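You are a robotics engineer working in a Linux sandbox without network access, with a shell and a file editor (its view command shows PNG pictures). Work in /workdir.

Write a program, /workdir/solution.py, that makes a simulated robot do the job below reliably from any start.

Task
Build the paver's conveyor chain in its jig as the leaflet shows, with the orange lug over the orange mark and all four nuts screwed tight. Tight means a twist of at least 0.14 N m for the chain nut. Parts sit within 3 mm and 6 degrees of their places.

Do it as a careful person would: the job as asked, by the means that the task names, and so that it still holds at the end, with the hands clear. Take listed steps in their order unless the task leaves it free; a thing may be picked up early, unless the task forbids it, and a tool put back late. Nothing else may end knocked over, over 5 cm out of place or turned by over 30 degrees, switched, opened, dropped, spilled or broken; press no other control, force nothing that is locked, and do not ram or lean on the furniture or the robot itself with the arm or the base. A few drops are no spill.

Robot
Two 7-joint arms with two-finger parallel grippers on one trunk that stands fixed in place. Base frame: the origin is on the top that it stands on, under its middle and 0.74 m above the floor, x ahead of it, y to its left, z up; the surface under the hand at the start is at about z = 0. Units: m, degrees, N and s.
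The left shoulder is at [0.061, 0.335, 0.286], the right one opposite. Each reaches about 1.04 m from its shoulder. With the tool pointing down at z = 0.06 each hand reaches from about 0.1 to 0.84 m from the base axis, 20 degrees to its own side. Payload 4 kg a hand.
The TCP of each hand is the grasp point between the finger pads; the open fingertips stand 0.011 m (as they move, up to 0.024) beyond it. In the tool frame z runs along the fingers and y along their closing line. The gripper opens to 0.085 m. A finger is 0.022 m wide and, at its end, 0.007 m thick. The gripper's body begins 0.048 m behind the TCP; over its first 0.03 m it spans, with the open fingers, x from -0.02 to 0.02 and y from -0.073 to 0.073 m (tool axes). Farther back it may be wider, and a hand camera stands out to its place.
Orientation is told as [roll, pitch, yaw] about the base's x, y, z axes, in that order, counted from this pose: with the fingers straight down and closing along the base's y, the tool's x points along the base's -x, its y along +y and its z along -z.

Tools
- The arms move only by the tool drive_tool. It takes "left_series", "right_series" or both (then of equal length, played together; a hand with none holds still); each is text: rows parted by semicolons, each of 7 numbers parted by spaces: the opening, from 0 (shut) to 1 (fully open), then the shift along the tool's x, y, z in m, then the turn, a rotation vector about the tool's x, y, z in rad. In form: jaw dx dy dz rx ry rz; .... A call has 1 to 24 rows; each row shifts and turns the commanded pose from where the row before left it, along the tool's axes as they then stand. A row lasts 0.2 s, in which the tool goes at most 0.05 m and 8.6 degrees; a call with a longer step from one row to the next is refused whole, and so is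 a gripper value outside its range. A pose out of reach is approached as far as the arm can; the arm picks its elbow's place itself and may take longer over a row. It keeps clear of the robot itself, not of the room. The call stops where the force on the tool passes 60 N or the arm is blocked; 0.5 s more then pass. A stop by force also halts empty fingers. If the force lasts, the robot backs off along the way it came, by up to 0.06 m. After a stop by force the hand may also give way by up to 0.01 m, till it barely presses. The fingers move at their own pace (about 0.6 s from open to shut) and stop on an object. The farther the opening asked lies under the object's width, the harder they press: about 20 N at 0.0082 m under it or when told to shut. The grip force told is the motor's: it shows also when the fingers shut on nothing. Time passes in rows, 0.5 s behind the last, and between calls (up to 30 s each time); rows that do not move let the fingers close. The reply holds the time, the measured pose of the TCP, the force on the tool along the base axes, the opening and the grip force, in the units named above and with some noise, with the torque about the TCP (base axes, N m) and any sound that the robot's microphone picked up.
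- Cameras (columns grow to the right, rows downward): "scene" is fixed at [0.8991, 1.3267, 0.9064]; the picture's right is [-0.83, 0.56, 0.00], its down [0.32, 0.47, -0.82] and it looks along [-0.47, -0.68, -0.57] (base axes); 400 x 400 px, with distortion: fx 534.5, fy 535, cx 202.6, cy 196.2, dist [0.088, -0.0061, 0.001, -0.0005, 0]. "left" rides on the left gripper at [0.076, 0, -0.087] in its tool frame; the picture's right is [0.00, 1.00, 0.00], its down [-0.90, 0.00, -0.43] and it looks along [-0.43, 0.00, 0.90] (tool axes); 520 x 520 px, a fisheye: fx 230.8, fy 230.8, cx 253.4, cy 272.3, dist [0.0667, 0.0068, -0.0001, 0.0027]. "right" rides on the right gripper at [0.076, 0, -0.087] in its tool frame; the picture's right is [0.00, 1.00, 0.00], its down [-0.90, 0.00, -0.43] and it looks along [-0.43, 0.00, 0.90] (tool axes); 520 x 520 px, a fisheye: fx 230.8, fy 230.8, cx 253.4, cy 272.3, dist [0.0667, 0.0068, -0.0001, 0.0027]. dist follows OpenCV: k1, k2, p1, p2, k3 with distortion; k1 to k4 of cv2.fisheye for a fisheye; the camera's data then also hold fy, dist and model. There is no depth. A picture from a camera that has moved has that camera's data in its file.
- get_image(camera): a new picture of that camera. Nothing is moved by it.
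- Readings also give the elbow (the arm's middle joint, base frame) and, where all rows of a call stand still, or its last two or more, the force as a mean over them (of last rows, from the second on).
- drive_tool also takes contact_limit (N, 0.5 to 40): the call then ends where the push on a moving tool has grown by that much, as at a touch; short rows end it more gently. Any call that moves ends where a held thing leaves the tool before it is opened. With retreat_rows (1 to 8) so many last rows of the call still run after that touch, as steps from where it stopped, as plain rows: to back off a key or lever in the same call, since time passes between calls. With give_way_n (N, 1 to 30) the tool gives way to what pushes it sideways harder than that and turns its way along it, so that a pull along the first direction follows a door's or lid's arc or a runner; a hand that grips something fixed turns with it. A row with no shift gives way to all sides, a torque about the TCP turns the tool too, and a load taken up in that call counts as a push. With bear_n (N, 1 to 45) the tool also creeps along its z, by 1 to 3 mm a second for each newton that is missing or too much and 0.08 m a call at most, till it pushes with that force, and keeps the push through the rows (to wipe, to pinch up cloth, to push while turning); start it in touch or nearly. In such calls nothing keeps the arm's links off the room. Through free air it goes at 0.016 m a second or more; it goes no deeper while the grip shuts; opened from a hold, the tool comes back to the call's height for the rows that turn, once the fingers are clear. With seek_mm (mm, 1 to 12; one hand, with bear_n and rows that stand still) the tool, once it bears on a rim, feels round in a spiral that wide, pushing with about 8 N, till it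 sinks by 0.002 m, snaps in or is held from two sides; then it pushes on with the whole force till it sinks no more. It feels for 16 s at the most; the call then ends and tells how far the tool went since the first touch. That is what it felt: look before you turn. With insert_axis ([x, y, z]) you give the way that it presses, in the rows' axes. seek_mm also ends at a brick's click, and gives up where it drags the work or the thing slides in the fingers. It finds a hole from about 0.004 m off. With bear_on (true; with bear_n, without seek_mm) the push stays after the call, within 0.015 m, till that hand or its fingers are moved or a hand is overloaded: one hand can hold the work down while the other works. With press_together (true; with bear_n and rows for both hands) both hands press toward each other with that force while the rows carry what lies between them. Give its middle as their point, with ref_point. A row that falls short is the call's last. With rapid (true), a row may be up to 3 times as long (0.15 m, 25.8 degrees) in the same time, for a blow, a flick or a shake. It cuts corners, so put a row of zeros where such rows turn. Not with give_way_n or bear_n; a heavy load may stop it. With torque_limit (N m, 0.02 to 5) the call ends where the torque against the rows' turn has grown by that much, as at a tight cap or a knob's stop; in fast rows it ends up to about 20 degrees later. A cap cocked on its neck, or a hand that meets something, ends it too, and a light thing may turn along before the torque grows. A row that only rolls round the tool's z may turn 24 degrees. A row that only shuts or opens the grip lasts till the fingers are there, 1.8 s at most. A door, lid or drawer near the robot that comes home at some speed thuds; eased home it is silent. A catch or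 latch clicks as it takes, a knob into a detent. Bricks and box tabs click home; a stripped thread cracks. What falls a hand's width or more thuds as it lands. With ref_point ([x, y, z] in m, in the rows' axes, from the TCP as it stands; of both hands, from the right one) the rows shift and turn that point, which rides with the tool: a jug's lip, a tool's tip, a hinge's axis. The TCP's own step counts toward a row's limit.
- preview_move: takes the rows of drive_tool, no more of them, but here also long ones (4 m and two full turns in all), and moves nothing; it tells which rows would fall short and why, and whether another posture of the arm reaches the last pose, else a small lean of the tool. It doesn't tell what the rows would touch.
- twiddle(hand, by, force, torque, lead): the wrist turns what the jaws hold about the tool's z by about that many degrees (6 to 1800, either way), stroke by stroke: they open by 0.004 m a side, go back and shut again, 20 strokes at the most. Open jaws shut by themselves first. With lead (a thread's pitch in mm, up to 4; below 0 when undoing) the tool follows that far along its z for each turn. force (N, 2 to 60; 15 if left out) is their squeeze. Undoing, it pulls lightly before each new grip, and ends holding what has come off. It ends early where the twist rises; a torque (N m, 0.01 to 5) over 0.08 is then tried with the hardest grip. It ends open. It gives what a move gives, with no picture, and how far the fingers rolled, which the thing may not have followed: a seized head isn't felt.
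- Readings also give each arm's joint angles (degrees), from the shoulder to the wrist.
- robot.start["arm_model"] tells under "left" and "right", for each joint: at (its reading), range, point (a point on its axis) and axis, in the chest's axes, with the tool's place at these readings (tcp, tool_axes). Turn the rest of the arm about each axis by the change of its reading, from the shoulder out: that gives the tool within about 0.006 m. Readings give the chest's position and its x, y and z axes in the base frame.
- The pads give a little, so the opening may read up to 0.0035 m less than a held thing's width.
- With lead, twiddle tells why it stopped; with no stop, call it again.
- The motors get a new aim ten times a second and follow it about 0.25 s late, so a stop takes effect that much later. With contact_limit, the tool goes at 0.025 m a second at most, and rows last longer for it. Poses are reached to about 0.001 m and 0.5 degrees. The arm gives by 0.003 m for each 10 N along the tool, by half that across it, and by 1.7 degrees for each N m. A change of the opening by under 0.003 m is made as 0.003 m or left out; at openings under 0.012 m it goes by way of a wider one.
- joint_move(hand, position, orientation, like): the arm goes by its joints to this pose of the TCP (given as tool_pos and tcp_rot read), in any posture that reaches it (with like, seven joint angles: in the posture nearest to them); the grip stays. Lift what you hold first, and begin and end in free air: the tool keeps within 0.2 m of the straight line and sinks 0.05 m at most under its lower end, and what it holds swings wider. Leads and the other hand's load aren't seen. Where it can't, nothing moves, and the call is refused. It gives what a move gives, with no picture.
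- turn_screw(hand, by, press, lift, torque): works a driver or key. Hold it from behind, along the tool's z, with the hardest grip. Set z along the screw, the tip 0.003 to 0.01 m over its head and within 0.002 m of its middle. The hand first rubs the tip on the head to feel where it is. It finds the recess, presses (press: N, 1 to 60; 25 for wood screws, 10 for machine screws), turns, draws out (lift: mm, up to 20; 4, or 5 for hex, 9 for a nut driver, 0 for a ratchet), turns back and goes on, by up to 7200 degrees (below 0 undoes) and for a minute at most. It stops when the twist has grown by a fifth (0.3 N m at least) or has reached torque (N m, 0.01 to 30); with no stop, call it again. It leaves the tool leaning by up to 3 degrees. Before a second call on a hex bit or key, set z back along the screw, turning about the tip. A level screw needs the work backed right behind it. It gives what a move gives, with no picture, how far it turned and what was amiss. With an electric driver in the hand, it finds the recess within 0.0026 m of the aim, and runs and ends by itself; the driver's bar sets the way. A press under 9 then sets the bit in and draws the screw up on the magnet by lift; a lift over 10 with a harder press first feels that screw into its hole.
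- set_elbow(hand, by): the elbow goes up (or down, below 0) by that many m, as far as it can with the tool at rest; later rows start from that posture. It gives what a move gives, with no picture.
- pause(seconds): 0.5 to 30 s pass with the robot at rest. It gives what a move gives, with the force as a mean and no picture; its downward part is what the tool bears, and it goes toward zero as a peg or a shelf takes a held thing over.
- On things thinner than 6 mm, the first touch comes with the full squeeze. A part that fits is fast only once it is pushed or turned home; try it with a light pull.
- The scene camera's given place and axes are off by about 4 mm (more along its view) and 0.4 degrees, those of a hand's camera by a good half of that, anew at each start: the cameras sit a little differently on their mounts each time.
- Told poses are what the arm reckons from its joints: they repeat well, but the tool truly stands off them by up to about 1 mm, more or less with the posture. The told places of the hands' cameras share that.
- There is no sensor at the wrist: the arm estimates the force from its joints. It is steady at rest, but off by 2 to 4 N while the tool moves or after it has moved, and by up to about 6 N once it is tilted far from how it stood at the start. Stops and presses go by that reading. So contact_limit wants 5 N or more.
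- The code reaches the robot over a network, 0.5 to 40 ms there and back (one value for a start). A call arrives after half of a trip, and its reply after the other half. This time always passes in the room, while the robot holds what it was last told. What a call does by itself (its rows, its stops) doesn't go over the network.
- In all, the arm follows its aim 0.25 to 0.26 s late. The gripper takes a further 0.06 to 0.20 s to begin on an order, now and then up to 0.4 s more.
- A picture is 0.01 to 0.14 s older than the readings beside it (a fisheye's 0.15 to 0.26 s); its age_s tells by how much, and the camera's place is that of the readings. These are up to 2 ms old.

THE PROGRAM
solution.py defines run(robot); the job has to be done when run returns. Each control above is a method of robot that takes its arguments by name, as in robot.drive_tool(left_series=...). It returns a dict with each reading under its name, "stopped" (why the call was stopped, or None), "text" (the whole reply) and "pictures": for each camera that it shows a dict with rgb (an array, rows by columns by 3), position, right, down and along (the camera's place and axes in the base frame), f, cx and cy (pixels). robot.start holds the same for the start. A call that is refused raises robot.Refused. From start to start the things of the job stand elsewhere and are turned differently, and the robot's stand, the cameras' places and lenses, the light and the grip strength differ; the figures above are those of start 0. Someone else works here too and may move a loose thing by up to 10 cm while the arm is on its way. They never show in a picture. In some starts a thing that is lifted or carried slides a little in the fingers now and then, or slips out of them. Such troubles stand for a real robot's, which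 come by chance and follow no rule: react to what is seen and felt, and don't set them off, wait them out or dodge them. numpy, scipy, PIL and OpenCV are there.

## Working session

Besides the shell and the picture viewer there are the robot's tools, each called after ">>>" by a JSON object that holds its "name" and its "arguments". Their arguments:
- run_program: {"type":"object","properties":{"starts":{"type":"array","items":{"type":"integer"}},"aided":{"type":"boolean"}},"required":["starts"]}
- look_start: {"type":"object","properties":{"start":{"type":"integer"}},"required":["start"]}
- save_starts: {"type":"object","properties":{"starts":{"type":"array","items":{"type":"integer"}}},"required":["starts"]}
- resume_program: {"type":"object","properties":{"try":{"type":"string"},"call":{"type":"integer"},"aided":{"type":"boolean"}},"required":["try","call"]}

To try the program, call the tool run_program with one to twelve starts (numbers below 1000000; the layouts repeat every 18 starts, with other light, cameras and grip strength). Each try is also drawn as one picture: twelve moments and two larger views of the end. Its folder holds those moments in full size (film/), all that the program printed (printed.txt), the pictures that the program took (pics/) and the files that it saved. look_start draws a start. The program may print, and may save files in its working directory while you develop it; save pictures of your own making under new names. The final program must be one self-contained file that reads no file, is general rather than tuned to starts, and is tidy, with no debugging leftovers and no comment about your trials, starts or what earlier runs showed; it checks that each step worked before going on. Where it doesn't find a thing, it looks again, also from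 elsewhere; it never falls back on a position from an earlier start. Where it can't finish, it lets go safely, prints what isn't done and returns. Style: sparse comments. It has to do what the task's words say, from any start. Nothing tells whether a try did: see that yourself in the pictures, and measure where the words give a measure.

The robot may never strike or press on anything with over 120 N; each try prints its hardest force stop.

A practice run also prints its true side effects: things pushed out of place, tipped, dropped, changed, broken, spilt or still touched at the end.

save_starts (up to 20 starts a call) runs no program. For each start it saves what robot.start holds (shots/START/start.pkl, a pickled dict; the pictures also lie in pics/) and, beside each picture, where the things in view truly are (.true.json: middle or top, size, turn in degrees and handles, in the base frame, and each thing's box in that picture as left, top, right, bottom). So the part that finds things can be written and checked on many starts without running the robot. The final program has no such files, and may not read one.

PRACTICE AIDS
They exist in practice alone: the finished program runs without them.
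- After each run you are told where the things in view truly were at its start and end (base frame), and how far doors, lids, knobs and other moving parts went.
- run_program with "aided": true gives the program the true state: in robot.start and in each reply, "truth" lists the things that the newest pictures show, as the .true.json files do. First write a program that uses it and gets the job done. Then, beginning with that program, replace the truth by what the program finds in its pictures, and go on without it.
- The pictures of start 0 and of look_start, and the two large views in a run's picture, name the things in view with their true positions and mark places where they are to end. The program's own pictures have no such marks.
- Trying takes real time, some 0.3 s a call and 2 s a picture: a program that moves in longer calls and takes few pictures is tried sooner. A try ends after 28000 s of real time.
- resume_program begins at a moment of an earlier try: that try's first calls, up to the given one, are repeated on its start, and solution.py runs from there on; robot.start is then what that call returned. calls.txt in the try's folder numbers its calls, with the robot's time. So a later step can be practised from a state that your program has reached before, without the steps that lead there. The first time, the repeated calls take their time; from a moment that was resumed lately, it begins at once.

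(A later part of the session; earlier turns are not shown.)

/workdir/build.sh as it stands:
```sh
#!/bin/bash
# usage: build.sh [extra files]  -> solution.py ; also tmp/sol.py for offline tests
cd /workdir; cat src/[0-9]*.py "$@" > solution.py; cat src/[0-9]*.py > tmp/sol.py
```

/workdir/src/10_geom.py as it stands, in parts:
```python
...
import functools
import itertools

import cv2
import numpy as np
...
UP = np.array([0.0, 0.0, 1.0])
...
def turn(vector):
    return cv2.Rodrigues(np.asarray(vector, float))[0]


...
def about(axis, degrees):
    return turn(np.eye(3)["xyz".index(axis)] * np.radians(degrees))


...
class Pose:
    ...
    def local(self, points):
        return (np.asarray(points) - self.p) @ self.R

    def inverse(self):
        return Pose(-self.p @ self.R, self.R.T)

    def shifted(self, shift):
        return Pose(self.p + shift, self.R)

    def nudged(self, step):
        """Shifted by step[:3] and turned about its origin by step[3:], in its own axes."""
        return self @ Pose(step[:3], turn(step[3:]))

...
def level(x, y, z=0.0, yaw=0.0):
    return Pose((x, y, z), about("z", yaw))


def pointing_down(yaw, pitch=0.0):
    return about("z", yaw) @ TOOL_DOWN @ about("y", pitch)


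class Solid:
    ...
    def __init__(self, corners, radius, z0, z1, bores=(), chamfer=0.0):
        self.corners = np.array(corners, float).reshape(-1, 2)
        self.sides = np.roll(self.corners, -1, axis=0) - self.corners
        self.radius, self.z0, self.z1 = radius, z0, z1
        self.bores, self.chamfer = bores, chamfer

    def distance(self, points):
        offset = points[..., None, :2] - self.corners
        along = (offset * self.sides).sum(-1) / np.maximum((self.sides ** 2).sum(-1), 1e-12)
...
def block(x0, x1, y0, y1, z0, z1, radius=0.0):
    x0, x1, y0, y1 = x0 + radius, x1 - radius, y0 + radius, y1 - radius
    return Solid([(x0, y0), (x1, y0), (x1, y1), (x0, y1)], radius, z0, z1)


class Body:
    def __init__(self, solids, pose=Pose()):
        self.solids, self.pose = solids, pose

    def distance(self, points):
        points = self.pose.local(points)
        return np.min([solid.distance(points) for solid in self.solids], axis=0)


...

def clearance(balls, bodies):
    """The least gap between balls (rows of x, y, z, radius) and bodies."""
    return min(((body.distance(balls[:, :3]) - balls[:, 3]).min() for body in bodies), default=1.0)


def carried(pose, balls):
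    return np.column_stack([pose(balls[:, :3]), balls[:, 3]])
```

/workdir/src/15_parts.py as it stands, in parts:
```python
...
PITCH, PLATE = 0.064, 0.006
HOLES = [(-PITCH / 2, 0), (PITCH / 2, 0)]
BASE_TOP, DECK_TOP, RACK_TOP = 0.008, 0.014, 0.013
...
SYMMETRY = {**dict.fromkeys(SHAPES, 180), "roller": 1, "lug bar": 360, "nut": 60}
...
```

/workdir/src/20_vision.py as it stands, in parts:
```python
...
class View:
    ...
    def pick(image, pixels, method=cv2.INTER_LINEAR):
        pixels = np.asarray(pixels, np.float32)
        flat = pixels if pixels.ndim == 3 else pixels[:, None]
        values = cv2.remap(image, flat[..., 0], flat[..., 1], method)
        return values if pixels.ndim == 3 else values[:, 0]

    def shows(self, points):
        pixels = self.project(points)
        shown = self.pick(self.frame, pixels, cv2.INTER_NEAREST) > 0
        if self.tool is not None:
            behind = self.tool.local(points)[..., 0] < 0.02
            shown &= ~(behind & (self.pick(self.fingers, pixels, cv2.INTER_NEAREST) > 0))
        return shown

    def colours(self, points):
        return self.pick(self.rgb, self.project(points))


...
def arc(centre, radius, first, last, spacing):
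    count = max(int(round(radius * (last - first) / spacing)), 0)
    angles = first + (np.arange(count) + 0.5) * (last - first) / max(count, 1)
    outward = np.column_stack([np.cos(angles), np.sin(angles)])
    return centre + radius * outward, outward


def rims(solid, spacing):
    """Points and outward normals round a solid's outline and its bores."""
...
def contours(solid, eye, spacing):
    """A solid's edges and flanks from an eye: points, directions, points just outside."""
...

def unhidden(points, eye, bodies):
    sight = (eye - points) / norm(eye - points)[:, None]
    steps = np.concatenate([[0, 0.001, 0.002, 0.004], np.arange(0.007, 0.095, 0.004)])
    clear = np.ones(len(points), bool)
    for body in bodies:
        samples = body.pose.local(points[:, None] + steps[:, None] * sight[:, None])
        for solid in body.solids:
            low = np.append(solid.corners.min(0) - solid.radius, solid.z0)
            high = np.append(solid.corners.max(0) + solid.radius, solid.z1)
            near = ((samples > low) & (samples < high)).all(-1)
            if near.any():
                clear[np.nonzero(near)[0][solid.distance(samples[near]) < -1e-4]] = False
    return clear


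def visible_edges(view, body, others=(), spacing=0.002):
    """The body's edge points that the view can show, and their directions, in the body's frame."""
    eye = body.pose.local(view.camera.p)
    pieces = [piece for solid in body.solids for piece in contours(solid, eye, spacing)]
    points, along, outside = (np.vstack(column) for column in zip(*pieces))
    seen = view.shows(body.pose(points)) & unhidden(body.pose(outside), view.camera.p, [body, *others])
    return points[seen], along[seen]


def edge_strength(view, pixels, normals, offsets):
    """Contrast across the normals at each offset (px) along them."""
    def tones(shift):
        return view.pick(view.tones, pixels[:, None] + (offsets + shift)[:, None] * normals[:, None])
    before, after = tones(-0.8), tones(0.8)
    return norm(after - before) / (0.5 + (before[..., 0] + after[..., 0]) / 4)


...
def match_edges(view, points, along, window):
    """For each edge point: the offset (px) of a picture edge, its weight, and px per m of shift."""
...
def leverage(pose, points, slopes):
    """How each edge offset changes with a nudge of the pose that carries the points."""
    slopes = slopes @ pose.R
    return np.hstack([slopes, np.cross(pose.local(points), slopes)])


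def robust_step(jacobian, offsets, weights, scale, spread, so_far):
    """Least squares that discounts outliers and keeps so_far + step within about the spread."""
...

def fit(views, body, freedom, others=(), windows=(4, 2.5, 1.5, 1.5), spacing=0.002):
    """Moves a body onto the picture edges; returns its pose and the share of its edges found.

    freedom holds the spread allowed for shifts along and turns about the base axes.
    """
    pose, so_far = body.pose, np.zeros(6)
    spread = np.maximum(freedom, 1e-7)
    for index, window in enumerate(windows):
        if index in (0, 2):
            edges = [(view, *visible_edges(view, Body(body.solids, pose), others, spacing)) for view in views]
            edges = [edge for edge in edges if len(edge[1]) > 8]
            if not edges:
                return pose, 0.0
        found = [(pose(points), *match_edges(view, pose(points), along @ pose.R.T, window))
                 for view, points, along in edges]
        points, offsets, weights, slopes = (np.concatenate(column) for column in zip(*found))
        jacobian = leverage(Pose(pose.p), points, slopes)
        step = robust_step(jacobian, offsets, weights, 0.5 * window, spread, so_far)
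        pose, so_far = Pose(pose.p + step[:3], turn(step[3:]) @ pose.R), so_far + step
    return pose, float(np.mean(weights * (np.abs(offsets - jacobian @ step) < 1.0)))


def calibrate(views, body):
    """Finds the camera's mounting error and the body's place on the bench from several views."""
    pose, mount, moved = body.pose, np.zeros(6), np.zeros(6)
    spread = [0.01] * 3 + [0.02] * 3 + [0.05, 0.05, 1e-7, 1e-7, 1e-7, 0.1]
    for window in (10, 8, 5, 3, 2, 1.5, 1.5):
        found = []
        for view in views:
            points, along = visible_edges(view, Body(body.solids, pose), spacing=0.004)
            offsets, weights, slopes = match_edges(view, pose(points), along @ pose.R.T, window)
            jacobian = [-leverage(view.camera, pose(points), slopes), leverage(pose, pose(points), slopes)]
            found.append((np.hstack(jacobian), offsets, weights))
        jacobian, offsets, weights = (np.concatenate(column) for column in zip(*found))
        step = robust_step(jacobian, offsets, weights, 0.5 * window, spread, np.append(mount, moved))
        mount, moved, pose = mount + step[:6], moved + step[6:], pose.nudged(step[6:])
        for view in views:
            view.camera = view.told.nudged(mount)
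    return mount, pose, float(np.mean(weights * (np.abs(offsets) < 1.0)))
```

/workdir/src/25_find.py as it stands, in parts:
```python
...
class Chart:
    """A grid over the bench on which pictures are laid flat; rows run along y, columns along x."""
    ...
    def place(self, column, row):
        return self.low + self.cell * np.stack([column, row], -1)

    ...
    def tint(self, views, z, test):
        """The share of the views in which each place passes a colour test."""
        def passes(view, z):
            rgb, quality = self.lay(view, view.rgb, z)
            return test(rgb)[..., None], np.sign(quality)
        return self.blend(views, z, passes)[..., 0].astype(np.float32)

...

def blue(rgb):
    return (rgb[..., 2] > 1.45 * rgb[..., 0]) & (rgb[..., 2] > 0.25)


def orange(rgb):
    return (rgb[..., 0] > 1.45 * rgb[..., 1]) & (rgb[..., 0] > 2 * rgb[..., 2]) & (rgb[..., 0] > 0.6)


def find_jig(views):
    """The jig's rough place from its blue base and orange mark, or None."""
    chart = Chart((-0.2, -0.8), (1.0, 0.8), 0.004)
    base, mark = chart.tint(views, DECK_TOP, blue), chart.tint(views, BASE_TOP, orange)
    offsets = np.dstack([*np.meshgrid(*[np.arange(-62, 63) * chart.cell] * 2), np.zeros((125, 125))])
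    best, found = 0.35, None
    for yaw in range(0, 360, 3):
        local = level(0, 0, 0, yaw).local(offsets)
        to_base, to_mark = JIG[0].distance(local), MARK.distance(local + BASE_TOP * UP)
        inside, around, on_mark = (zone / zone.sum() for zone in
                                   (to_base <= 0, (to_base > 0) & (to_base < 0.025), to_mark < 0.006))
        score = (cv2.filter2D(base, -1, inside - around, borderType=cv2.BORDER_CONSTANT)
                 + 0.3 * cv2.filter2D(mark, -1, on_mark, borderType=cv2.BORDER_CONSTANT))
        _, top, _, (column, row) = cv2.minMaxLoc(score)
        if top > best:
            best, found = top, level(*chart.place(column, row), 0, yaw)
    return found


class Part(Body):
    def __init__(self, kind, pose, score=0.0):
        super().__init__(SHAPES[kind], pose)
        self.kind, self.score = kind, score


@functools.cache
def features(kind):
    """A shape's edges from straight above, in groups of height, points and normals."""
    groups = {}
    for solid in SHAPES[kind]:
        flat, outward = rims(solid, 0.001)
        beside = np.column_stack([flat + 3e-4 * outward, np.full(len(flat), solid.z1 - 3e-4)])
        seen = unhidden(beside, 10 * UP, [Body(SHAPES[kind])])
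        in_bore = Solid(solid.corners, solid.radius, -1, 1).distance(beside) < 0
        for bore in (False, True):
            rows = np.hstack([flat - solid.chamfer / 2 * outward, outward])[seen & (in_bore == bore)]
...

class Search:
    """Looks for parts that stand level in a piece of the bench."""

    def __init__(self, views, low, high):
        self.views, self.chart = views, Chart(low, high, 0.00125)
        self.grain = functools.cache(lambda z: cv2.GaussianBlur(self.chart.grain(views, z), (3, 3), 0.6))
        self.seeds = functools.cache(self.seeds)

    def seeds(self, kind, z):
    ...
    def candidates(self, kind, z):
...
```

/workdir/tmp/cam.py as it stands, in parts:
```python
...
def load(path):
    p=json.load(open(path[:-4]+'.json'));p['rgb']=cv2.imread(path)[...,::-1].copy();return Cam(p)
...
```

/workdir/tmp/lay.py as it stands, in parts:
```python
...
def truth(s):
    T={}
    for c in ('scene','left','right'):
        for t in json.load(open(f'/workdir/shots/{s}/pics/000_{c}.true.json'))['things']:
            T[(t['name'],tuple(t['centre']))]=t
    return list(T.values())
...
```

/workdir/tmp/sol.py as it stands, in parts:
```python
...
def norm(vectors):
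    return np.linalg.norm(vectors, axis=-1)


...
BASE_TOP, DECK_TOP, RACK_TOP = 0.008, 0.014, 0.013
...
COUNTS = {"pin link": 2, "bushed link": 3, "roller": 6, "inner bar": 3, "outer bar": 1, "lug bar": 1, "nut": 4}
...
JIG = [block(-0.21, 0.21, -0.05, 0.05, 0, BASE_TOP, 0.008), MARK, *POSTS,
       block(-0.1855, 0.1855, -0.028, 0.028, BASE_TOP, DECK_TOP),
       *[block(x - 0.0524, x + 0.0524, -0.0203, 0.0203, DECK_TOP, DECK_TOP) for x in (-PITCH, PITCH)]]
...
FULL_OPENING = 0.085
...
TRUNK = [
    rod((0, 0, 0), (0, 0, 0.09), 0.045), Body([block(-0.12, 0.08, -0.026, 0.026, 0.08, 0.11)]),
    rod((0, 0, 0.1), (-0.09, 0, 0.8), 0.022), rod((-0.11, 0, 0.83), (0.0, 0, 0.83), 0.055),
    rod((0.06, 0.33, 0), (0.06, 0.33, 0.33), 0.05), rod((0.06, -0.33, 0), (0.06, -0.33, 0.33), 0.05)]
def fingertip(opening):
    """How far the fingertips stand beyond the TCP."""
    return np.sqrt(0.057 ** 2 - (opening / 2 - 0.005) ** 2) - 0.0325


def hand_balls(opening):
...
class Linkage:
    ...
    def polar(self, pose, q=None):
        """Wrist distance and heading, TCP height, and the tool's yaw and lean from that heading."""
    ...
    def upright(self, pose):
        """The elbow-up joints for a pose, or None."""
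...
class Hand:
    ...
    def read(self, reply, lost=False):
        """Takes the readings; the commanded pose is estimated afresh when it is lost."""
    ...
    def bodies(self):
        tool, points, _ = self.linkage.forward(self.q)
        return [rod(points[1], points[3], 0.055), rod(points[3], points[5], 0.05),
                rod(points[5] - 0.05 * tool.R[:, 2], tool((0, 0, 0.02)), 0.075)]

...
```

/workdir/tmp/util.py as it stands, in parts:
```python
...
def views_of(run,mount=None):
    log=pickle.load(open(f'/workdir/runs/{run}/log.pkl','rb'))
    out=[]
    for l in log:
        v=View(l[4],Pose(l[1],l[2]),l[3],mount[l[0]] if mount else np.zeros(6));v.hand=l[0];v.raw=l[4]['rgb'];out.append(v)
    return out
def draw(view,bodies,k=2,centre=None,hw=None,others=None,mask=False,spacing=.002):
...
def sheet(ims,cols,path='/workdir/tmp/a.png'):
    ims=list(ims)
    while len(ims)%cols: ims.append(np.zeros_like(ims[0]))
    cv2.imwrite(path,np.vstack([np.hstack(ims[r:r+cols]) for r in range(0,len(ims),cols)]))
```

```bash
cd /workdir/tmp; cat > t4.py <<'E'
from util import *
from lay import truth
res=pickle.load(open('res.pkl','rb'))
NAME={'pin link':'pin link','bushed link':'bushed link','roller':'chain roller','inner bar':'inner side bar','outer bar':'outer side bar','lug bar':'slat lug bar'}
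for run in ('007_start4','008_start8','008_start0','008_start9'):
    m,p,y,rows=res[run];T=truth(int(run.split('start')[1])%18);out=[]
    for t in T:
        k=[a for a in NAME if NAME[a]==t['name']][0]
        c=[r for r in rows if r[0]==k and (r[1]>0)==('bar' in k) and norm(r[3][:2]-t['centre'][:2])<.015]
        if not c:out.append(f'{k} MISS {t["centre"]}');continue
        r=max(c,key=lambda r:r[2]);d=(r[3][:2]-t['centre'][:2])*1e3
        out.append(f'{k[:3]} {r[2]:.2f} ({d[0]:.1f},{d[1]:.1f})')
    print(run,'; '.join(sorted(out)))
for run,(m,p,y,rows) in res.items():
    print(run[9:],' | '.join(f'{r[2]:.2f} {r[7][1]/r[7][0]:.2f} {r[7][2]/r[7][0]:.2f}' for r in sorted([r for r in rows if r[0]=='nut' and r[6]>.02 and r[7][0]>0 and .7<r[7][1]/r[7][0] and r[7][2]/r[7][0]<.8],key=lambda r:-r[2])[:6]))
E
python t4.py
```

```text
007_start4 bus 0.47 (2.0,-2.6); bus 0.51 (1.9,-1.3); bus 0.52 (1.0,-1.6); inn 0.58 (2.0,-2.3); inn 0.61 (2.5,-2.0); inn 0.67 (2.8,-1.5); lug 0.69 (9.3,5.8); out 0.38 (2.2,-1.2); pin 0.48 (1.2,-1.5); pin 0.57 (1.3,-0.0); rol 0.60 (0.5,-2.0); rol 0.60 (1.0,-2.7); rol 0.65 (0.8,-0.8); rol 0.66 (-0.5,-3.0); rol 0.69 (2.0,-2.2); rol 0.70 (1.5,-1.5)
008_start8 bus 0.51 (1.8,-1.7); bus 0.52 (1.5,-2.3); bus 0.54 (0.7,-2.9); inn 0.60 (2.0,-2.3); inn 0.65 (2.0,-1.2); inn 0.72 (2.0,-1.0); lug 0.71 (9.3,7.0); out 0.49 (2.5,0.0); pin 0.48 (0.6,-0.3); pin 0.53 (1.2,-1.2); rol 0.55 (3.0,-3.5); rol 0.62 (-0.2,-2.7); rol 0.65 (-0.2,0.5); rol 0.70 (0.0,-1.2); rol 0.71 (-0.7,-3.0); rol 0.74 (0.8,-1.0)
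008_start0 bus 0.51 (-0.7,-0.1); bus 0.53 (-0.5,-0.3); bus 0.60 (-0.8,1.3); inn 0.60 (0.2,-0.5); inn 0.63 (-0.3,-0.3); inn 0.67 (1.0,0.3); lug 0.66 (7.3,7.7); out 0.38 (-0.6,-0.6); pin 0.49 (-0.4,0.6); pin 0.50 (-0.3,0.7); rol 0.54 (-1.7,-3.0); rol 0.63 (-1.0,-0.7); rol 0.66 (0.2,2.8); rol 0.69 (-1.3,0.5); rol 0.70 (-2.8,0.3); rol 0.76 (-0.0,0.2)
008_start9 bus 0.46 (1.6,-1.9); bus 0.47 (2.0,-3.0); bus 0.57 (1.3,-2.0); inn 0.61 (2.8,-0.2); inn 0.66 (1.5,-0.5); inn 0.70 (2.8,-0.3); lug 0.72 (9.0,8.2); out 0.38 (1.7,0.8); pin 0.35 (2.2,-1.5); pin 0.36 (1.6,-1.7); rol 0.53 (3.5,-1.5); rol 0.54 (0.8,-2.2); rol 0.59 (-2.0,0.0); rol 0.59 (0.8,-2.0); rol 0.62 (-1.3,-0.2); rol 0.69 (-0.7,-1.3)
1 0.68 0.90 0.57 | 0.64 0.96 0.67 | 0.62 0.92 0.60 | 0.56 0.90 0.60 | 0.33 0.82 0.79 | 0.32 0.77 0.69
13 0.63 0.87 0.51 | 0.57 0.89 0.62 | 0.56 0.88 0.50 | 0.52 0.87 0.47 | 0.35 0.71 0.63 | 0.21 0.86 0.58
4 0.67 0.90 0.55 | 0.66 0.96 0.63 | 0.58 0.94 0.62 | 0.54 0.86 0.48 | 0.32 0.80 0.74 | 0.24 0.93 0.68
0 0.73 0.99 0.63 | 0.69 0.93 0.57 | 0.68 0.91 0.56 | 0.57 0.91 0.57 | 0.20 0.92 0.69
10 0.69 0.98 0.62 | 0.65 0.99 0.63 | 0.65 0.96 0.61 | 0.56 0.96 0.59 | 0.20 0.95 0.68 | 0.18 0.96 0.79
11 0.67 0.85 0.51 | 0.63 0.85 0.50 | 0.60 0.88 0.54 | 0.53 0.86 0.51 | 0.33 0.74 0.73 | 0.32 0.75 0.65
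12 0.63 0.85 0.52 | 0.57 0.89 0.54 | 0.56 0.88 0.52 | 0.55 0.87 0.56 | 0.34 0.78 0.73 | 0.34 0.74 0.65
16 0.70 0.84 0.48 | 0.69 0.87 0.52 | 0.59 0.86 0.54 | 0.53 0.82 0.44 | 0.34 0.73 0.72 | 0.33 0.89 0.78
17 0.63 0.84 0.44 | 0.60 0.90 0.61 | 0.59 0.88 0.56 | 0.59 0.89 0.54 | 0.32 0.74 0.65 | 0.32 0.77 0.67
3 0.66 0.87 0.57 | 0.63 0.85 0.49 | 0.57 0.83 0.51 | 0.55 0.82 0.45 | 0.29 0.91 0.79 | 0.19 0.85 0.57
5 0.64 0.88 0.54 | 0.64 0.91 0.53 | 0.63 0.88 0.52 | 0.61 0.86 0.49 | 0.32 0.73 0.65 | 0.32 0.78 0.72
6 0.63 0.92 0.57 | 0.60 0.96 0.68 | 0.59 0.92 0.52 | 0.54 0.96 0.68 | 0.32 0.80 0.75 | 0.23 0.94 0.68
7 0.73 0.91 0.56 | 0.72 0.90 0.56 | 0.59 0.89 0.56 | 0.51 0.89 0.62 | 0.33 0.83 0.80 | 0.32 0.77 0.76
8 0.67 0.87 0.53 | 0.66 0.91 0.61 | 0.58 0.90 0.61 | 0.53 0.88 0.54 | 0.32 0.76 0.72 | 0.23 0.88 0.66
9 0.64 0.91 0.57 | 0.56 0.91 0.55 | 0.54 0.89 0.56 | 0.47 0.91 0.62 | 0.33 0.76 0.73 | 0.33 0.75 0.72
```

```bash
cd /workdir && python - <<'E'
s=open('src/20_vision.py').read()
i=s.index('def fit(views');j=s.index('def calibrate')
s=s[:i]+'''def fit(views, body, freedom, others=(), riders=(), axes=np.eye(3), windows=(4, 2.5, 1.5, 1.5), near=None):
    """Moves a body onto the picture edges; returns its pose and the share of its edges found.

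    freedom holds the spread allowed for shifts along and turns about the axes. The others
    only hide edges; the riders move with the body. With near, only edges round that point count.
    """
    pose, so_far = body.pose, np.zeros(6)
    spread = np.maximum(freedom, 1e-7)
    for index, window in enumerate(windows):
        if index == 0 or (index == len(windows) - 2 and not riders):
            group = [Body(body.solids, pose), *riders]
            edges = []
            for view, member in itertools.product(views, group):
                hiding = [other for other in (*group, *others) if other is not member]
                points, along = visible_edges(view, member, hiding, near=near)
                if len(points) > 8:
                    edges.append((view, pose.local(member.pose(points)), along @ member.pose.R.T @ pose.R))
            if not edges:
                return pose, 0.0
        found = [(pose(points), *match_edges(view, pose(points), along @ pose.R.T, window))
                 for view, points, along in edges]
        points, offsets, weights, slopes = (np.concatenate(column) for column in zip(*found))
        jacobian = leverage(Pose(pose.p, axes), points, slopes)
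        step = robust_step(jacobian, offsets, weights, 0.5 * window, spread, so_far)
        pose, so_far = Pose(pose.p + axes @ step[:3], turn(axes @ step[3:]) @ pose.R), so_far + step
    return pose, float(np.mean(weights * (np.abs(offsets - jacobian @ step) < 1.0)))


'''+s[j:]
i=s.index('def visible_edges');j=s.index('def edge_strength')
s=s[:i]+'''def visible_edges(view, body, others=(), spacing=0.002, near=None):
    """The body's edge points that the view can show, and their directions, in the body's frame."""
    eye = body.pose.local(view.camera.p)
    pieces = [piece for solid in body.solids for piece in contours(solid, eye, spacing)]
    points, along, outside = (np.vstack(column) for column in zip(*pieces))
    seen = view.shows(body.pose(points))
    if near is not None:
        seen &= norm(body.pose(points)[:, :2] - near[:2]) < 0.14
    if seen.any():
        seen[seen] = unhidden(body.pose(outside[seen]), view.camera.p, [body, *others])
    return points[seen], along[seen]


'''+s[j:]
i=s.index('def unhidden');j=s.index('def visible_edges')
s=s[:i]+'''def unhidden(points, eye, bodies):
    sight = (eye - points) / norm(eye - points)[:, None]
    steps = np.concatenate([[0, 0.001, 0.002, 0.004], np.arange(0.007, 0.13, 0.004)])
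    rays = points[:, None] + steps[:, None] * sight[:, None]
    low, high = rays.min((0, 1)), rays.max((0, 1))
    clear = np.ones(len(points), bool)
    for body in bodies:
        if norm(body.pose.p - np.clip(body.pose.p, low, high)) > body.extent:
            continue
        samples = body.pose.local(rays)
        for solid in body.solids:
            near = ((samples > solid.low) & (samples < solid.high)).all(-1)
            if near.any():
                clear[np.nonzero(near)[0][solid.distance(samples[near]) < -1e-4]] = False
    return clear


'''+s[j:]
open('src/20_vision.py','w').write(s)

s=open('src/10_geom.py').read()
s=s.replace('''        self.bores, self.chamfer = bores, chamfer
''','''        self.bores, self.chamfer = bores, chamfer
        self.low = np.append(self.corners.min(0) - radius, z0)
        self.high = np.append(self.corners.max(0) + radius, z1)
''')
s=s.replace('''        self.solids, self.pose = solids, pose
''','''        self.solids, self.pose = solids, pose
        self.extent = max(norm(np.maximum(-solid.low, solid.high)) for solid in solids)
''')
s=s.replace('''def clearance(balls, bodies):
    """The least gap between balls (rows of x, y, z, radius) and bodies."""
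    return min(((body.distance(balls[:, :3]) - balls[:, 3]).min() for body in bodies), default=1.0)
''','''def gaps(balls, bodies, enough=0.03):
    """The gap between balls (rows of x, y, z, radius) and each body, up to what is enough."""
    found = np.full(len(bodies), enough)
    for index, body in enumerate(bodies):
        near = balls[norm(balls[:, :3] - body.pose.p) - balls[:, 3] < body.extent + enough]
        if len(near):
            found[index] = min(enough, (body.distance(near[:, :3]) - near[:, 3]).min())
    return found


def clearance(balls, bodies):
    return gaps(balls, bodies).min(initial=1.0)
''')
open('src/10_geom.py','w').write(s)

s=open('src/25_find.py').read()
i=s.index('def blue(rgb)');j=s.index('class Part(Body)')
s=s[:i]+'''def blue(rgb):
    return (rgb[..., 2] > 1.45 * rgb[..., 0]) & (rgb[..., 2] > 0.25)


def orange(rgb):
    return (rgb[..., 0] > 1.45 * rgb[..., 1]) & (rgb[..., 0] > 1.8 * rgb[..., 2]) & (rgb[..., 0] > 0.6)


def brass(rgb):
    return (rgb[..., 2] < 0.8 * rgb[..., 0]) & ~orange(rgb)


def grey(rgb):
    return rgb[..., 2] > 0.75 * rgb[..., 0]


def white(rgb):
    return (rgb.min(-1) > 1.15) & (rgb.max(-1) < 1.3 * rgb.min(-1))


def find_by_colour(views, zones, least):
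    """The level pose in which zones (solid, colour test, weight) best match the pictures, or None."""
    chart = Chart((-0.2, -0.8), (1.0, 0.8), 0.004)
    tints = {test: chart.tint(views, solid.z1, test) for solid, test, _ in zones}
    offsets = np.dstack([*np.meshgrid(*[np.arange(-64, 65) * chart.cell] * 2), np.zeros((129, 129))])
    found = None
    for yaw in range(0, 360, 3):
        kernels = dict.fromkeys(tints, 0)
        for solid, test, weight in zones:
            inside = solid.distance(level(0, 0, -solid.z1, yaw).local(offsets)) <= 0
            kernels[test] = kernels[test] + weight * inside / inside.sum()
        score = sum(cv2.filter2D(tints[test], -1, kernels[test], borderType=cv2.BORDER_CONSTANT)
                    for test in tints)
        _, top, _, (column, row) = cv2.minMaxLoc(score)
        if top > least:
            least, found = top, level(*chart.place(column, row), 0, yaw)
    return found


def find_jig(views):
    return find_by_colour(views, [(JIG[0], blue, 2.5), (block(-0.235, 0.235, -0.075, 0.075, 0, BASE_TOP), blue, -2.5),
                                  (block(0.028, 0.1, 0.027, 0.05, 0, BASE_TOP), orange, 0.3)], 0.35)


def find_leaflet(views):
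    """The middle of the leaflet's foot, with y pointing to its front, or None."""
    return find_by_colour(views, [(block(-0.21, 0.21, -0.03, 0, 0, 0), white, 2),
                                  (block(-0.24, 0.24, -0.03, 0.03, 0, 0), white, -2.3),
                                  (block(-0.21, 0.21, -0.12, 0, 0, 0), white, 0.5)], 0.4)


'''+s[j:]
s+='''
    def parts(self, wanted, known):
        """Up to so many parts of each wanted kind that do not overlap the known bodies."""
        found = []
        for kind in LIKENESS:
            heights = (RACK_TOP, 0) if "bar" in kind else (0,)
            options = [part for z in heights if wanted.get(kind) for part in self.candidates(kind, z)]
            for part in sorted(options, key=lambda part: -part.score):
                enough = sum(other.kind == kind for other in found) >= wanted[kind]
                if enough or part.score < LIKENESS[kind]:
                    break
                if clearance(part.footprint(), known + found) > -0.002 and coloured(self.views, part):
                    found.append(part)
        return found


def coloured(views, part):
    """Whether the part's top shows its kind's colour in the nearest views."""
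    solid = part.solids[0]
    flat = [(x, y) for x in (-0.012, 0, 0.012) for y in (-0.012, 0, 0.012)]
    if part.kind in ("roller", "nut"):
        flat = arc((0, 0), solid.bores[0][2] + 0.002, 0, 2 * np.pi, 0.004)[0]
    points = part.pose([(x, y, solid.z1) for x, y in flat])
    views = [view for view in views if view.shows(points).mean() > 0.5]
    views = sorted(views, key=lambda view: norm(view.camera.p - part.pose.p))[:3]
    test = {"lug bar": orange, "nut": brass}.get(part.kind, grey)
    return bool(views) and test(np.median([view.colours(points[view.shows(points)]).mean(0) for view in views], 0))
'''
s=s.replace('''        self.kind, self.score = kind, score
''','''        self.kind, self.score = kind, score

    def balls(self):
        """Points round the part's edges, in its own frame."""
        return np.array([(x, y, z, 0.0) for solid in self.solids for x, y in rims(solid, 0.012)[0]
                         for z in (solid.z0, solid.z1)])

    def footprint(self):
        """Balls through the part's middle that reach down to the bench."""
        along = (0,) if self.kind in ("roller", "nut") else (-0.04, -0.02, 0, 0.02, 0.04)
        spots = self.pose([(x, 0, 0) for x in along])[:, :2]
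        return np.array([(x, y, z, 0.009) for x, y in spots for z in (0.003, 0.016)])
''')
s=s.replace('''class Search:''','''LIKENESS = {"lug bar": 0.45, "bushed link": 0.3, "pin link": 0.28, "inner bar": 0.45, "outer bar": 0.28,
            "roller": 0.36, "nut": 0.42}


class Search:''')
open('src/25_find.py','w').write(s)
E
./build.sh; cd tmp; cat > t5.py <<'E'
from util import *
from lay import truth
import glob
NAME={'pin link':'pin link','bushed link':'bushed link','roller':'chain roller','inner bar':'inner side bar','outer bar':'outer side bar','lug bar':'slat lug bar'}
W={};ims=[]
for d in sorted(glob.glob('/workdir/runs/00[78]_*')):
    run=d.split('/')[-1];s=int(run.split('start')[1])
    V=views_of(run)
    J=find_jig(V[:4])
    m,J,_=calibrate(V[:5]+V[7:8],Body(JIG,J))
    for v in V[:11]:v.camera=v.told.nudged(m)
    Lf=find_leaflet(V[:4]);rel=J.inverse()@Lf
    P=Search(V[:11],(-.15,-.35),(.85,.8)).parts(COUNTS,[Body(JIG,J),Body([block(-.22,.22,-.5,0,0,.1)],Lf)])
    T=truth(s%18);bad=[t['name'] for t in T if not any(NAME.get(p.kind)==t['name'] and norm(p.pose.p[:2]-t['centre'][:2])<.015 for p in P)]
    print(run,J.p[:2]*1e3,round(J.yaw,2),'leaf',rel.p[:2]*1e3,round(rel.yaw),len(P),bad)
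    W[s]=(J.p,J.yaw,Lf.p,Lf.yaw,[(p.kind,p.pose.p,p.pose.yaw) for p in P])
    if len(ims)<6: ims.append(draw(V[1],[Body([block(-.21,.21,-.001,0,0,.297)],Lf@Pose(R=about('x',30)))],1,spacing=.006))
pickle.dump(W,open('worlds.pkl','wb'));sheet(ims,3)
E
python t5.py
```

```text
007_start1 [349.1  215.52] 44.95 leaf [ -20.08 -171.43] 6 20 []
007_start13 [349.9  216.77] 44.93 leaf [  77.52 -163.15] -3 20 []
007_start4 [351.31 214.84] 45.01 leaf [  46.52 -152.41] -3 20 []
008_start0 [349.55 216.55] 44.96 leaf [  26.93 -168.98] -3 20 []
008_start10 [350.6  215.33] 45.23 leaf [  54.46 -184.59] 0 20 []
008_start11 [350.99 215.58] 45.22 leaf [ -27.9  -164.37] 0 20 []
008_start12 [349.16 215.8 ] 44.86 leaf [ -22.9  -174.45] 0 20 ['chain roller']
008_start16 [349.89 217.19] 45.04 leaf [  65.6  -169.26] 0 20 []
008_start17 [349.66 216.65] 44.92 leaf [  38.19 -163.28] -3 20 []
008_start3 [349.88 217.2 ] 44.97 leaf [  51.66 -166.36] 0 20 []
008_start5 [349.28 217.64] 44.94 leaf [  20.73 -147.31] -3 20 []
008_start6 [351.24 215.33] 45.11 leaf [ -41.73 -161.21] 0 20 []
008_start7 [351.39 215.23] 44.93 leaf [  46.4  -141.25] 0 20 []
008_start8 [350.87 214.54] 44.9 leaf [  70.02 -163.69] 0 20 []
008_start9 [351.15 215.05] 44.97 leaf [  38.11 -149.83] 6 20 []
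```

View /workdir/tmp/a.png

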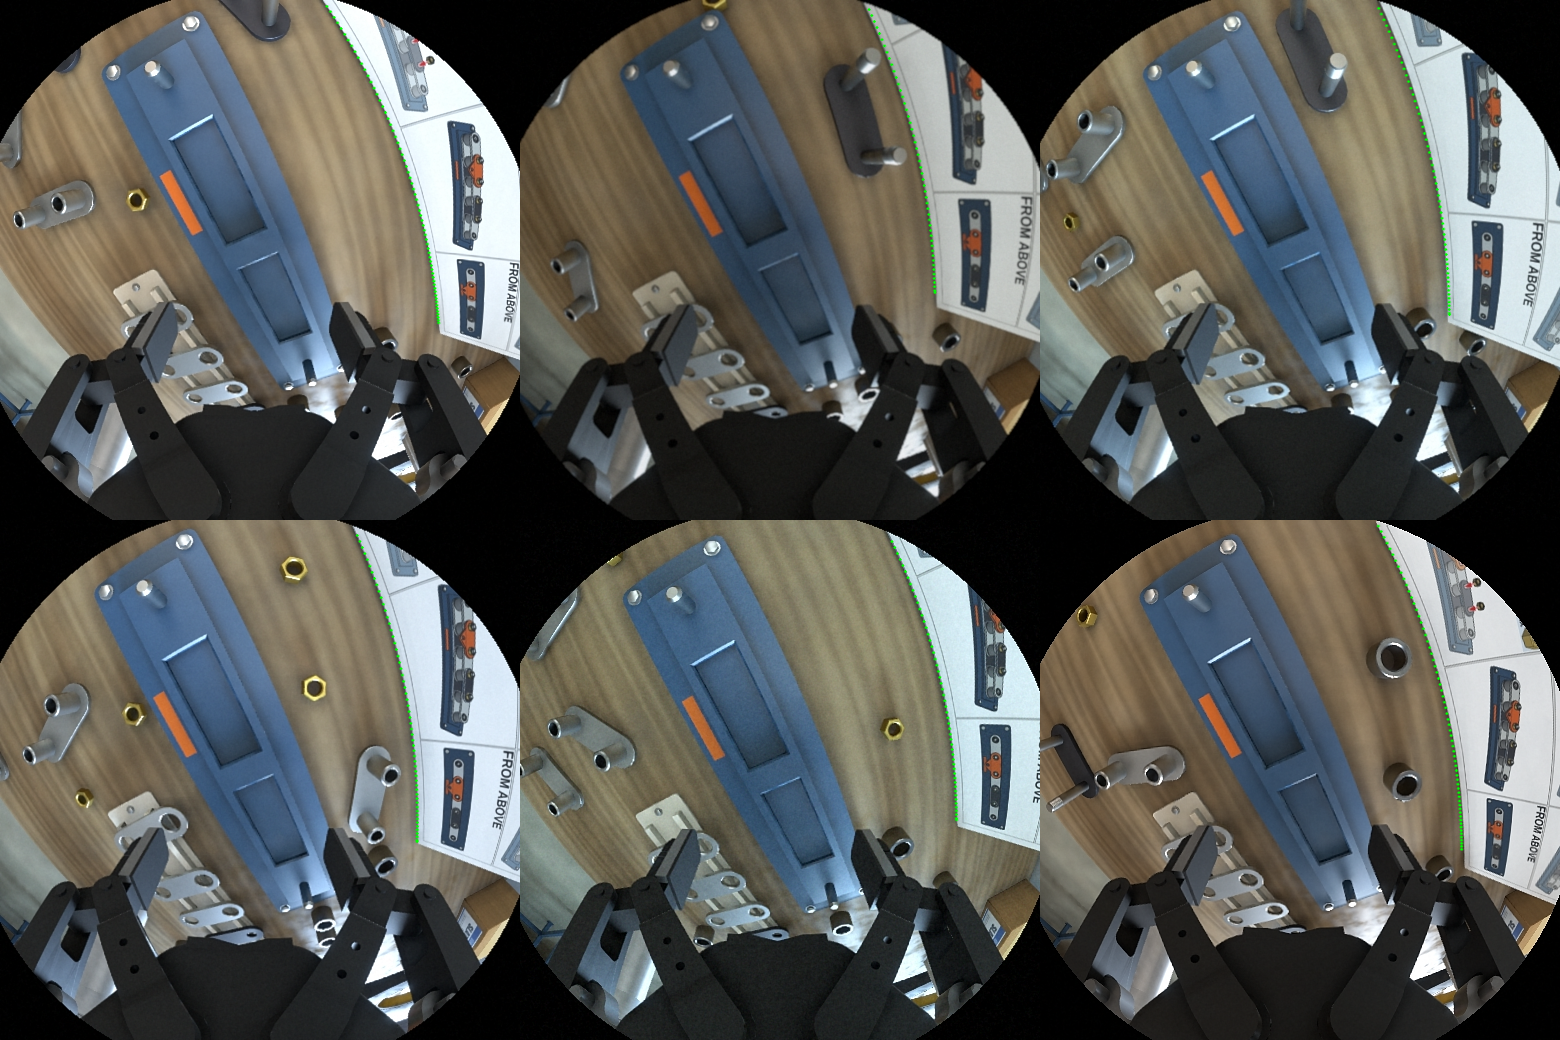

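```bash
cd /workdir && cat > src/40_plan.py <<'E'

# ---------------------------------------------------------------- planning grasps

class Grip(NamedTuple):
    """Where on a part the pads close, in the part's frame; yaw 0 closes along its y."""
    point: tuple
    yaw: float
    width: float
    low: float
    high: float
    firm: bool = True

    @property
    def opening(self):
        return min(self.width + 0.014, FULL_OPENING)

    def tool(self, pitch):
        """The tool's pose in the part's frame, with the fingertips no lower than low."""
        R = pointing_down(self.yaw, pitch)
        pad = np.array([(x, 0, fingertip(self.width) - depth) for x in np.linspace(-0.011, 0.011, 12)
                        for depth in np.arange(0, 0.035, 0.001)]) @ R.T
        z = self.low - pad[:, 2].min()
        return Pose((*(self.point - pad[pad[:, 2] + z < self.high, :2].mean(0)), z), R)


BY_EDGES = Grip((0, 0), 0, 0.036, 0.0015, PLATE)
GRIPS = {
    "pin link": [Grip((0, 0), 90, 0.076, 0.028, 0.064),
                 *[Grip(HOLES[0], yaw, 0.012, 0.03, 0.064, False) for yaw in (90, 270)]],
    "bushed link": [BY_EDGES, *[Grip(HOLES[0], yaw, 0.02, 0.012, 0.038, False) for yaw in (90, 270)]],
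    "roller": [Grip((0, 0), 0, 0.032, 0.005, 0.025)],
    "inner bar": [BY_EDGES],
    "outer bar": [BY_EDGES],
    "lug bar": [*[Grip((0, 0.011), yaw, 0.058, 0.0015, PLATE) for yaw in (0, 180)],
                *[Grip((x, 0), yaw, 0.036, 0.0015, PLATE, False) for x in (-0.036, 0.036) for yaw in (0, 180)]],
    "nut": [Grip((0, 0), 0, 0.019, 0.002, 0.011)],
}
PITCHES = (0, 10, -10, 20, -20, 30, -30)
CLEAR_HEIGHT = 0.088


class Plan(NamedTuple):
    cost: float
    hand: Hand
    part: Part
    grip: Grip
    pitch: float
    source: Pose
    target: Pose


def alike(kind, pose, any_yaw=False):
    """The poses in which a part would look the same."""
    step = 15 if any_yaw or kind == "roller" else SYMMETRY[kind]
    return [pose @ level(0, 0, 0, yaw) for yaw in range(0, 360, step)]


def station_cost(hand, pose, tool, grip, bodies):
    """How awkward it is to take or leave a part in this pose from above; None if impossible."""
    low = pose @ tool
    high = low.shifted(max(CLEAR_HEIGHT - pose.p[2], 0.03) * UP)
    distance, _, _, yaw, *_ = hand.linkage.polar(low)
    joints = [hand.linkage.upright(end) for end in (low, high)] if 14 < yaw < 346 else [None]
    if any(q is None for q in joints):
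        return None
    heights = 0.003 + np.array([0, 0.01, 0.025, 0.05, 0.08])
    balls = [carried(low.shifted(z * UP), hand_balls(grip.opening)) for z in heights]
    found = gaps(np.vstack(balls + [hand.linkage.balls(q) for q in joints]), bodies)
    if found.min() < 0.0025:
        return None
    strain = max(0.265 - distance, distance - 0.69, 0) * 30 + max(abs(yaw - 180) - 140, 0) / 50
    return strain + (np.maximum(1 - found / 0.015, 0) ** 2).sum(), yaw


def plans(hands, part, targets, at_source, at_target, staging=False):
    """The best way to bring the part to one of the targets for each hand, grip and pitch."""
    for pitch in PITCHES if staging or part.kind != "nut" else (0,):
        for hand, grip in itertools.product(hands, GRIPS[part.kind]):
            if not (grip.firm or staging):
                continue
            tool = grip.tool(pitch)
            picks = [(station_cost(hand, pose, tool, grip, at_source), pose)
                     for pose in alike(part.kind, part.pose)]
            picks = [pick for pick in picks if pick[0]]
            places = [(station_cost(hand, pose, tool, grip, at_target + [Part(part.kind, pose)]), pose)
                      for pose in targets if picks]
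            options = [Plan(a[0] + b[0] + abs(a[1] - b[1]) / 600 + abs(pitch) / 40 + (not grip.firm),
                            hand, part, grip, pitch, source, target)
                       for a, source in picks for b, target in places if b]
            yield pitch, min(options, key=lambda plan: plan.cost, default=None)


def best_plan(offers, cost=lambda plan: plan.cost):
    best = None
    for pitch, plan in offers:
        if best and cost(best) < abs(pitch) / 40:
            break
        if plan and (not best or cost(plan) < cost(best)):
            best = plan
    return best
E
python - <<'E'
s=open('/workdir/src/10_geom.py').read()
s=s.replace("import itertools\n","import itertools\nfrom typing import NamedTuple\n")
open('/workdir/src/10_geom.py','w').write(s)
s=open('/workdir/src/15_parts.py').read()
s+='''LEAFLET = [block(-0.22, 0.22, -0.06, 0.006, 0, 0.305)]
RECIPE = [
    *[("pin link", u, BASE_TOP) for u in (1, -1)],
    *[("bushed link", u, DECK_TOP) for u in (0, 2, -2)],
    *[("roller", u, DECK_TOP + PLATE) for u in (2.5, 1.5, 0.5, -0.5, -1.5, -2.5)],
    *[("inner bar", u, 0.045) for u in (2, 0, -2)],
    ("outer bar", -1, 0.052), ("lug bar", 1, 0.052),
    *[("nut", u, 0.058) for u in (1.5, 0.5, -0.5, -1.5)]]
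'''
open('/workdir/src/15_parts.py','w').write(s)
E
./build.sh; cd tmp; cat > t6.py <<'E'
from util import *
W=pickle.load(open('worlds.pkl','rb'))
for s,(jp,jy,lp,ly,parts) in W.items():
    class Rb: start=pickle.load(open(f'/workdir/shots/{s}/start.pkl','rb'))
    hands=[Hand(Rb,'left'),Hand(Rb,'right')]
    J=level(*jp,jy);Lf=level(*lp,ly)
    loose=[Part(k,level(*p,y)) for k,p,y in parts];mounted=[]
    fixed=TRUNK+[Body(JIG,J),Body(LEAFLET,Lf@Pose(R=about('x',30))),Body([block(-.345,.012,.1,.166,0,RACK_TOP)],J),
       Body([block(-.9,.9,-.6,-.40,0,.43),block(-.9,.9,-.6,-.29,0,.09)],J)]
    out=[];t=time.time()
    for kind,u,z in RECIPE:
        T=J@level(u*PITCH,0,z);best=None
        for p in loose:
            if p.kind!=kind:continue
            others=[o for o in loose if o is not p]
            pl=best_plan(plans(hands,p,alike(kind,T,kind=='nut'),fixed+loose+mounted,fixed+others+mounted))
            if pl and (not best or pl.cost<best.cost):best=pl
            if best and best.cost<2.5:break
        if best: out.append(f'{kind[0]}{best.hand.name[0].upper()}{best.pitch or ""}:{best.cost:.1f}');loose.remove(best.part)
        else:
            p=[p for p in loose if p.kind==kind][0];loose.remove(p);out.append(f'[{kind} {p.pose.p[0]:.2f},{p.pose.p[1]:.2f}]')
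        mounted.append(Part(kind,T))
    print(s,round(time.time()-t),' '.join(out))
E
python t6.py
```

```text
1 8 pL:1.0 pL:1.1 bL:0.9 bL:0.9 bL:0.8 rL:0.6 rL:0.6 rR:0.6 rL:0.7 rL:0.6 rL:0.6 iR10:1.1 iR:1.0 iR:0.9 oR:0.9 [lug bar 0.04,0.10] nL:1.3 nL:1.0 nL:1.0 nL:1.0
13 10 pL:1.1 pR:1.0 bL:0.9 bL:0.9 bL-20:1.3 rL:0.6 rL:0.7 rL:0.7 rR-10:0.9 rL:0.6 rL:0.6 iR10:1.1 iR:1.0 iR:0.9 oR:0.9 [lug bar 0.04,0.10] nL:1.0 nL:1.0 nL:1.0 nL:1.4
4 9 pL:1.0 pL:1.0 bL:0.9 bL:0.8 bL-20:1.2 rL:0.6 rL:0.6 rL:0.6 rL:0.6 rL:0.6 rL:0.6 iR10:1.1 iR:1.0 iR:0.9 oR:0.9 [lug bar 0.05,0.10] nL:1.0 nL:1.0 nL:1.0 nL:1.0
0 9 pL:1.1 pL:1.0 bL:0.8 bL:0.9 bL:0.9 rL:0.6 rL:0.8 rR:0.6 rL:0.6 rL:0.6 rR:0.7 iR10:1.1 iR:0.9 iR:1.0 oR:0.9 [lug bar 0.04,0.10] nL:1.0 nL:1.0 [nut 0.36,0.33] [nut 0.26,0.38]
10 9 pL:1.0 pL:1.0 bL:0.9 bL:0.8 bL-10:1.1 rL:0.6 rR-10:1.0 rL:0.6 rR:0.6 rL:0.7 rL:0.6 iR10:1.2 iR:1.0 iR:0.9 oR:0.9 [lug bar 0.05,0.10] nL:1.0 nL:1.0 nL:1.0 nL:1.0
11 9 pL-10:1.3 pL:1.0 bL:0.8 bL:0.9 bL10:1.0 rL:0.6 rL:0.6 rL:0.6 rL:0.6 rL:0.7 rL:0.6 iR10:1.1 iR:1.0 iR:0.9 oR:0.9 [lug bar 0.05,0.10] nL:1.0 nL:1.0 nL:1.0 nL:1.0
12 8 pL:1.1 pL:1.0 bL:0.8 bL:0.8 bL-20:1.3 rL:0.6 rL:0.7 rL:0.6 rR:0.6 rR:0.6 [roller 0.21,0.22] iR10:1.6 iR:1.0 iR:0.9 oR:0.9 [lug bar 0.04,0.10] nL:1.0 nL:1.0 nL:1.0 [nut 0.27,0.39]
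16 9 pL:1.1 pL:1.0 bL:0.8 bL10:1.1 bL:0.9 rL10:0.8 rL:0.6 rR:0.6 rL:0.6 rL:0.6 rL:0.6 iR10:1.3 iR:0.9 iR:0.9 oR:0.9 [lug bar 0.04,0.10] nL:1.0 nL:1.0 nL:1.0 nL:1.0
17 9 pL:1.1 pL:1.1 bL10:1.2 bL:0.8 bL-30:1.5 rL:0.6 rL-30:1.4 rL:0.6 rL:0.6 rL:0.6 rR:0.8 iR10:1.1 iR:1.0 iR:0.9 oR:0.9 [lug bar 0.04,0.10] nL:1.0 nL:1.0 nL:1.0 nL:1.0
3 10 pL:1.0 pL:1.1 bL20:1.3 bL:0.8 bL:0.8 rL:0.7 rL20:1.3 rL:0.6 rL10:0.8 rL:0.6 rR:0.6 iR10:1.2 iR:1.1 iR:0.9 oR:1.0 [lug bar 0.05,0.10] nL:1.2 nL:1.0 nL:1.0 nL:1.0
5 10 pL:1.1 pL-10:1.3 bL:0.8 bL:0.8 bL:0.9 rL-10:0.9 rL:0.6 rR-20:1.3 rL:0.7 rR:0.6 rL:0.6 iR10:1.1 iR:1.0 iR:0.9 oR:0.9 [lug bar 0.04,0.10] nL:1.0 nL:1.0 nL:1.0 nL:1.0
6 11 pL:1.1 pL:1.1 bL:0.8 bL:0.9 bL-20:1.3 rL:0.7 rL:0.6 rR:0.6 rL:0.6 rL:0.6 rL-10:0.9 iR10:1.1 iR:1.0 iR:0.9 oR:0.9 [lug bar 0.05,0.10] nL:1.5 nL:1.0 nL:1.0 [nut 0.15,0.34]
7 11 pL:1.1 pL:1.1 bL:0.9 bL:0.9 bR20:1.3 rL:0.6 rL:0.9 rL:0.7 rL:0.7 rL-10:0.9 rR:0.6 iR10:1.1 iR:1.0 iR:0.9 oR:0.9 [lug bar 0.05,0.10] nL:1.0 nL:1.0 nL:1.0 nL:1.0
8 11 pL:1.0 pL:1.0 bR10:1.0 bL:1.0 bL:0.8 rL-20:1.6 rL:0.6 rL10:1.0 rL:0.6 rR:0.6 rR-20:1.2 iR10:1.5 iR:1.4 iR:0.9 oR:0.9 [lug bar 0.05,0.10] nL:1.0 nL:1.0 nL:1.0 nL:1.0
9 13 pL:1.0 pL:1.1 bL:0.8 bL:0.9 bL-10:1.0 rL:0.6 rL:0.6 rL:0.6 rR:0.6 rL-20:1.1 [roller 0.35,-0.18] iR10:1.2 iR:1.0 iR:0.9 oR:0.9 [lug bar 0.05,0.10] nL:1.0 nL:1.0 nL:1.0 [nut 0.30,0.25]
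```

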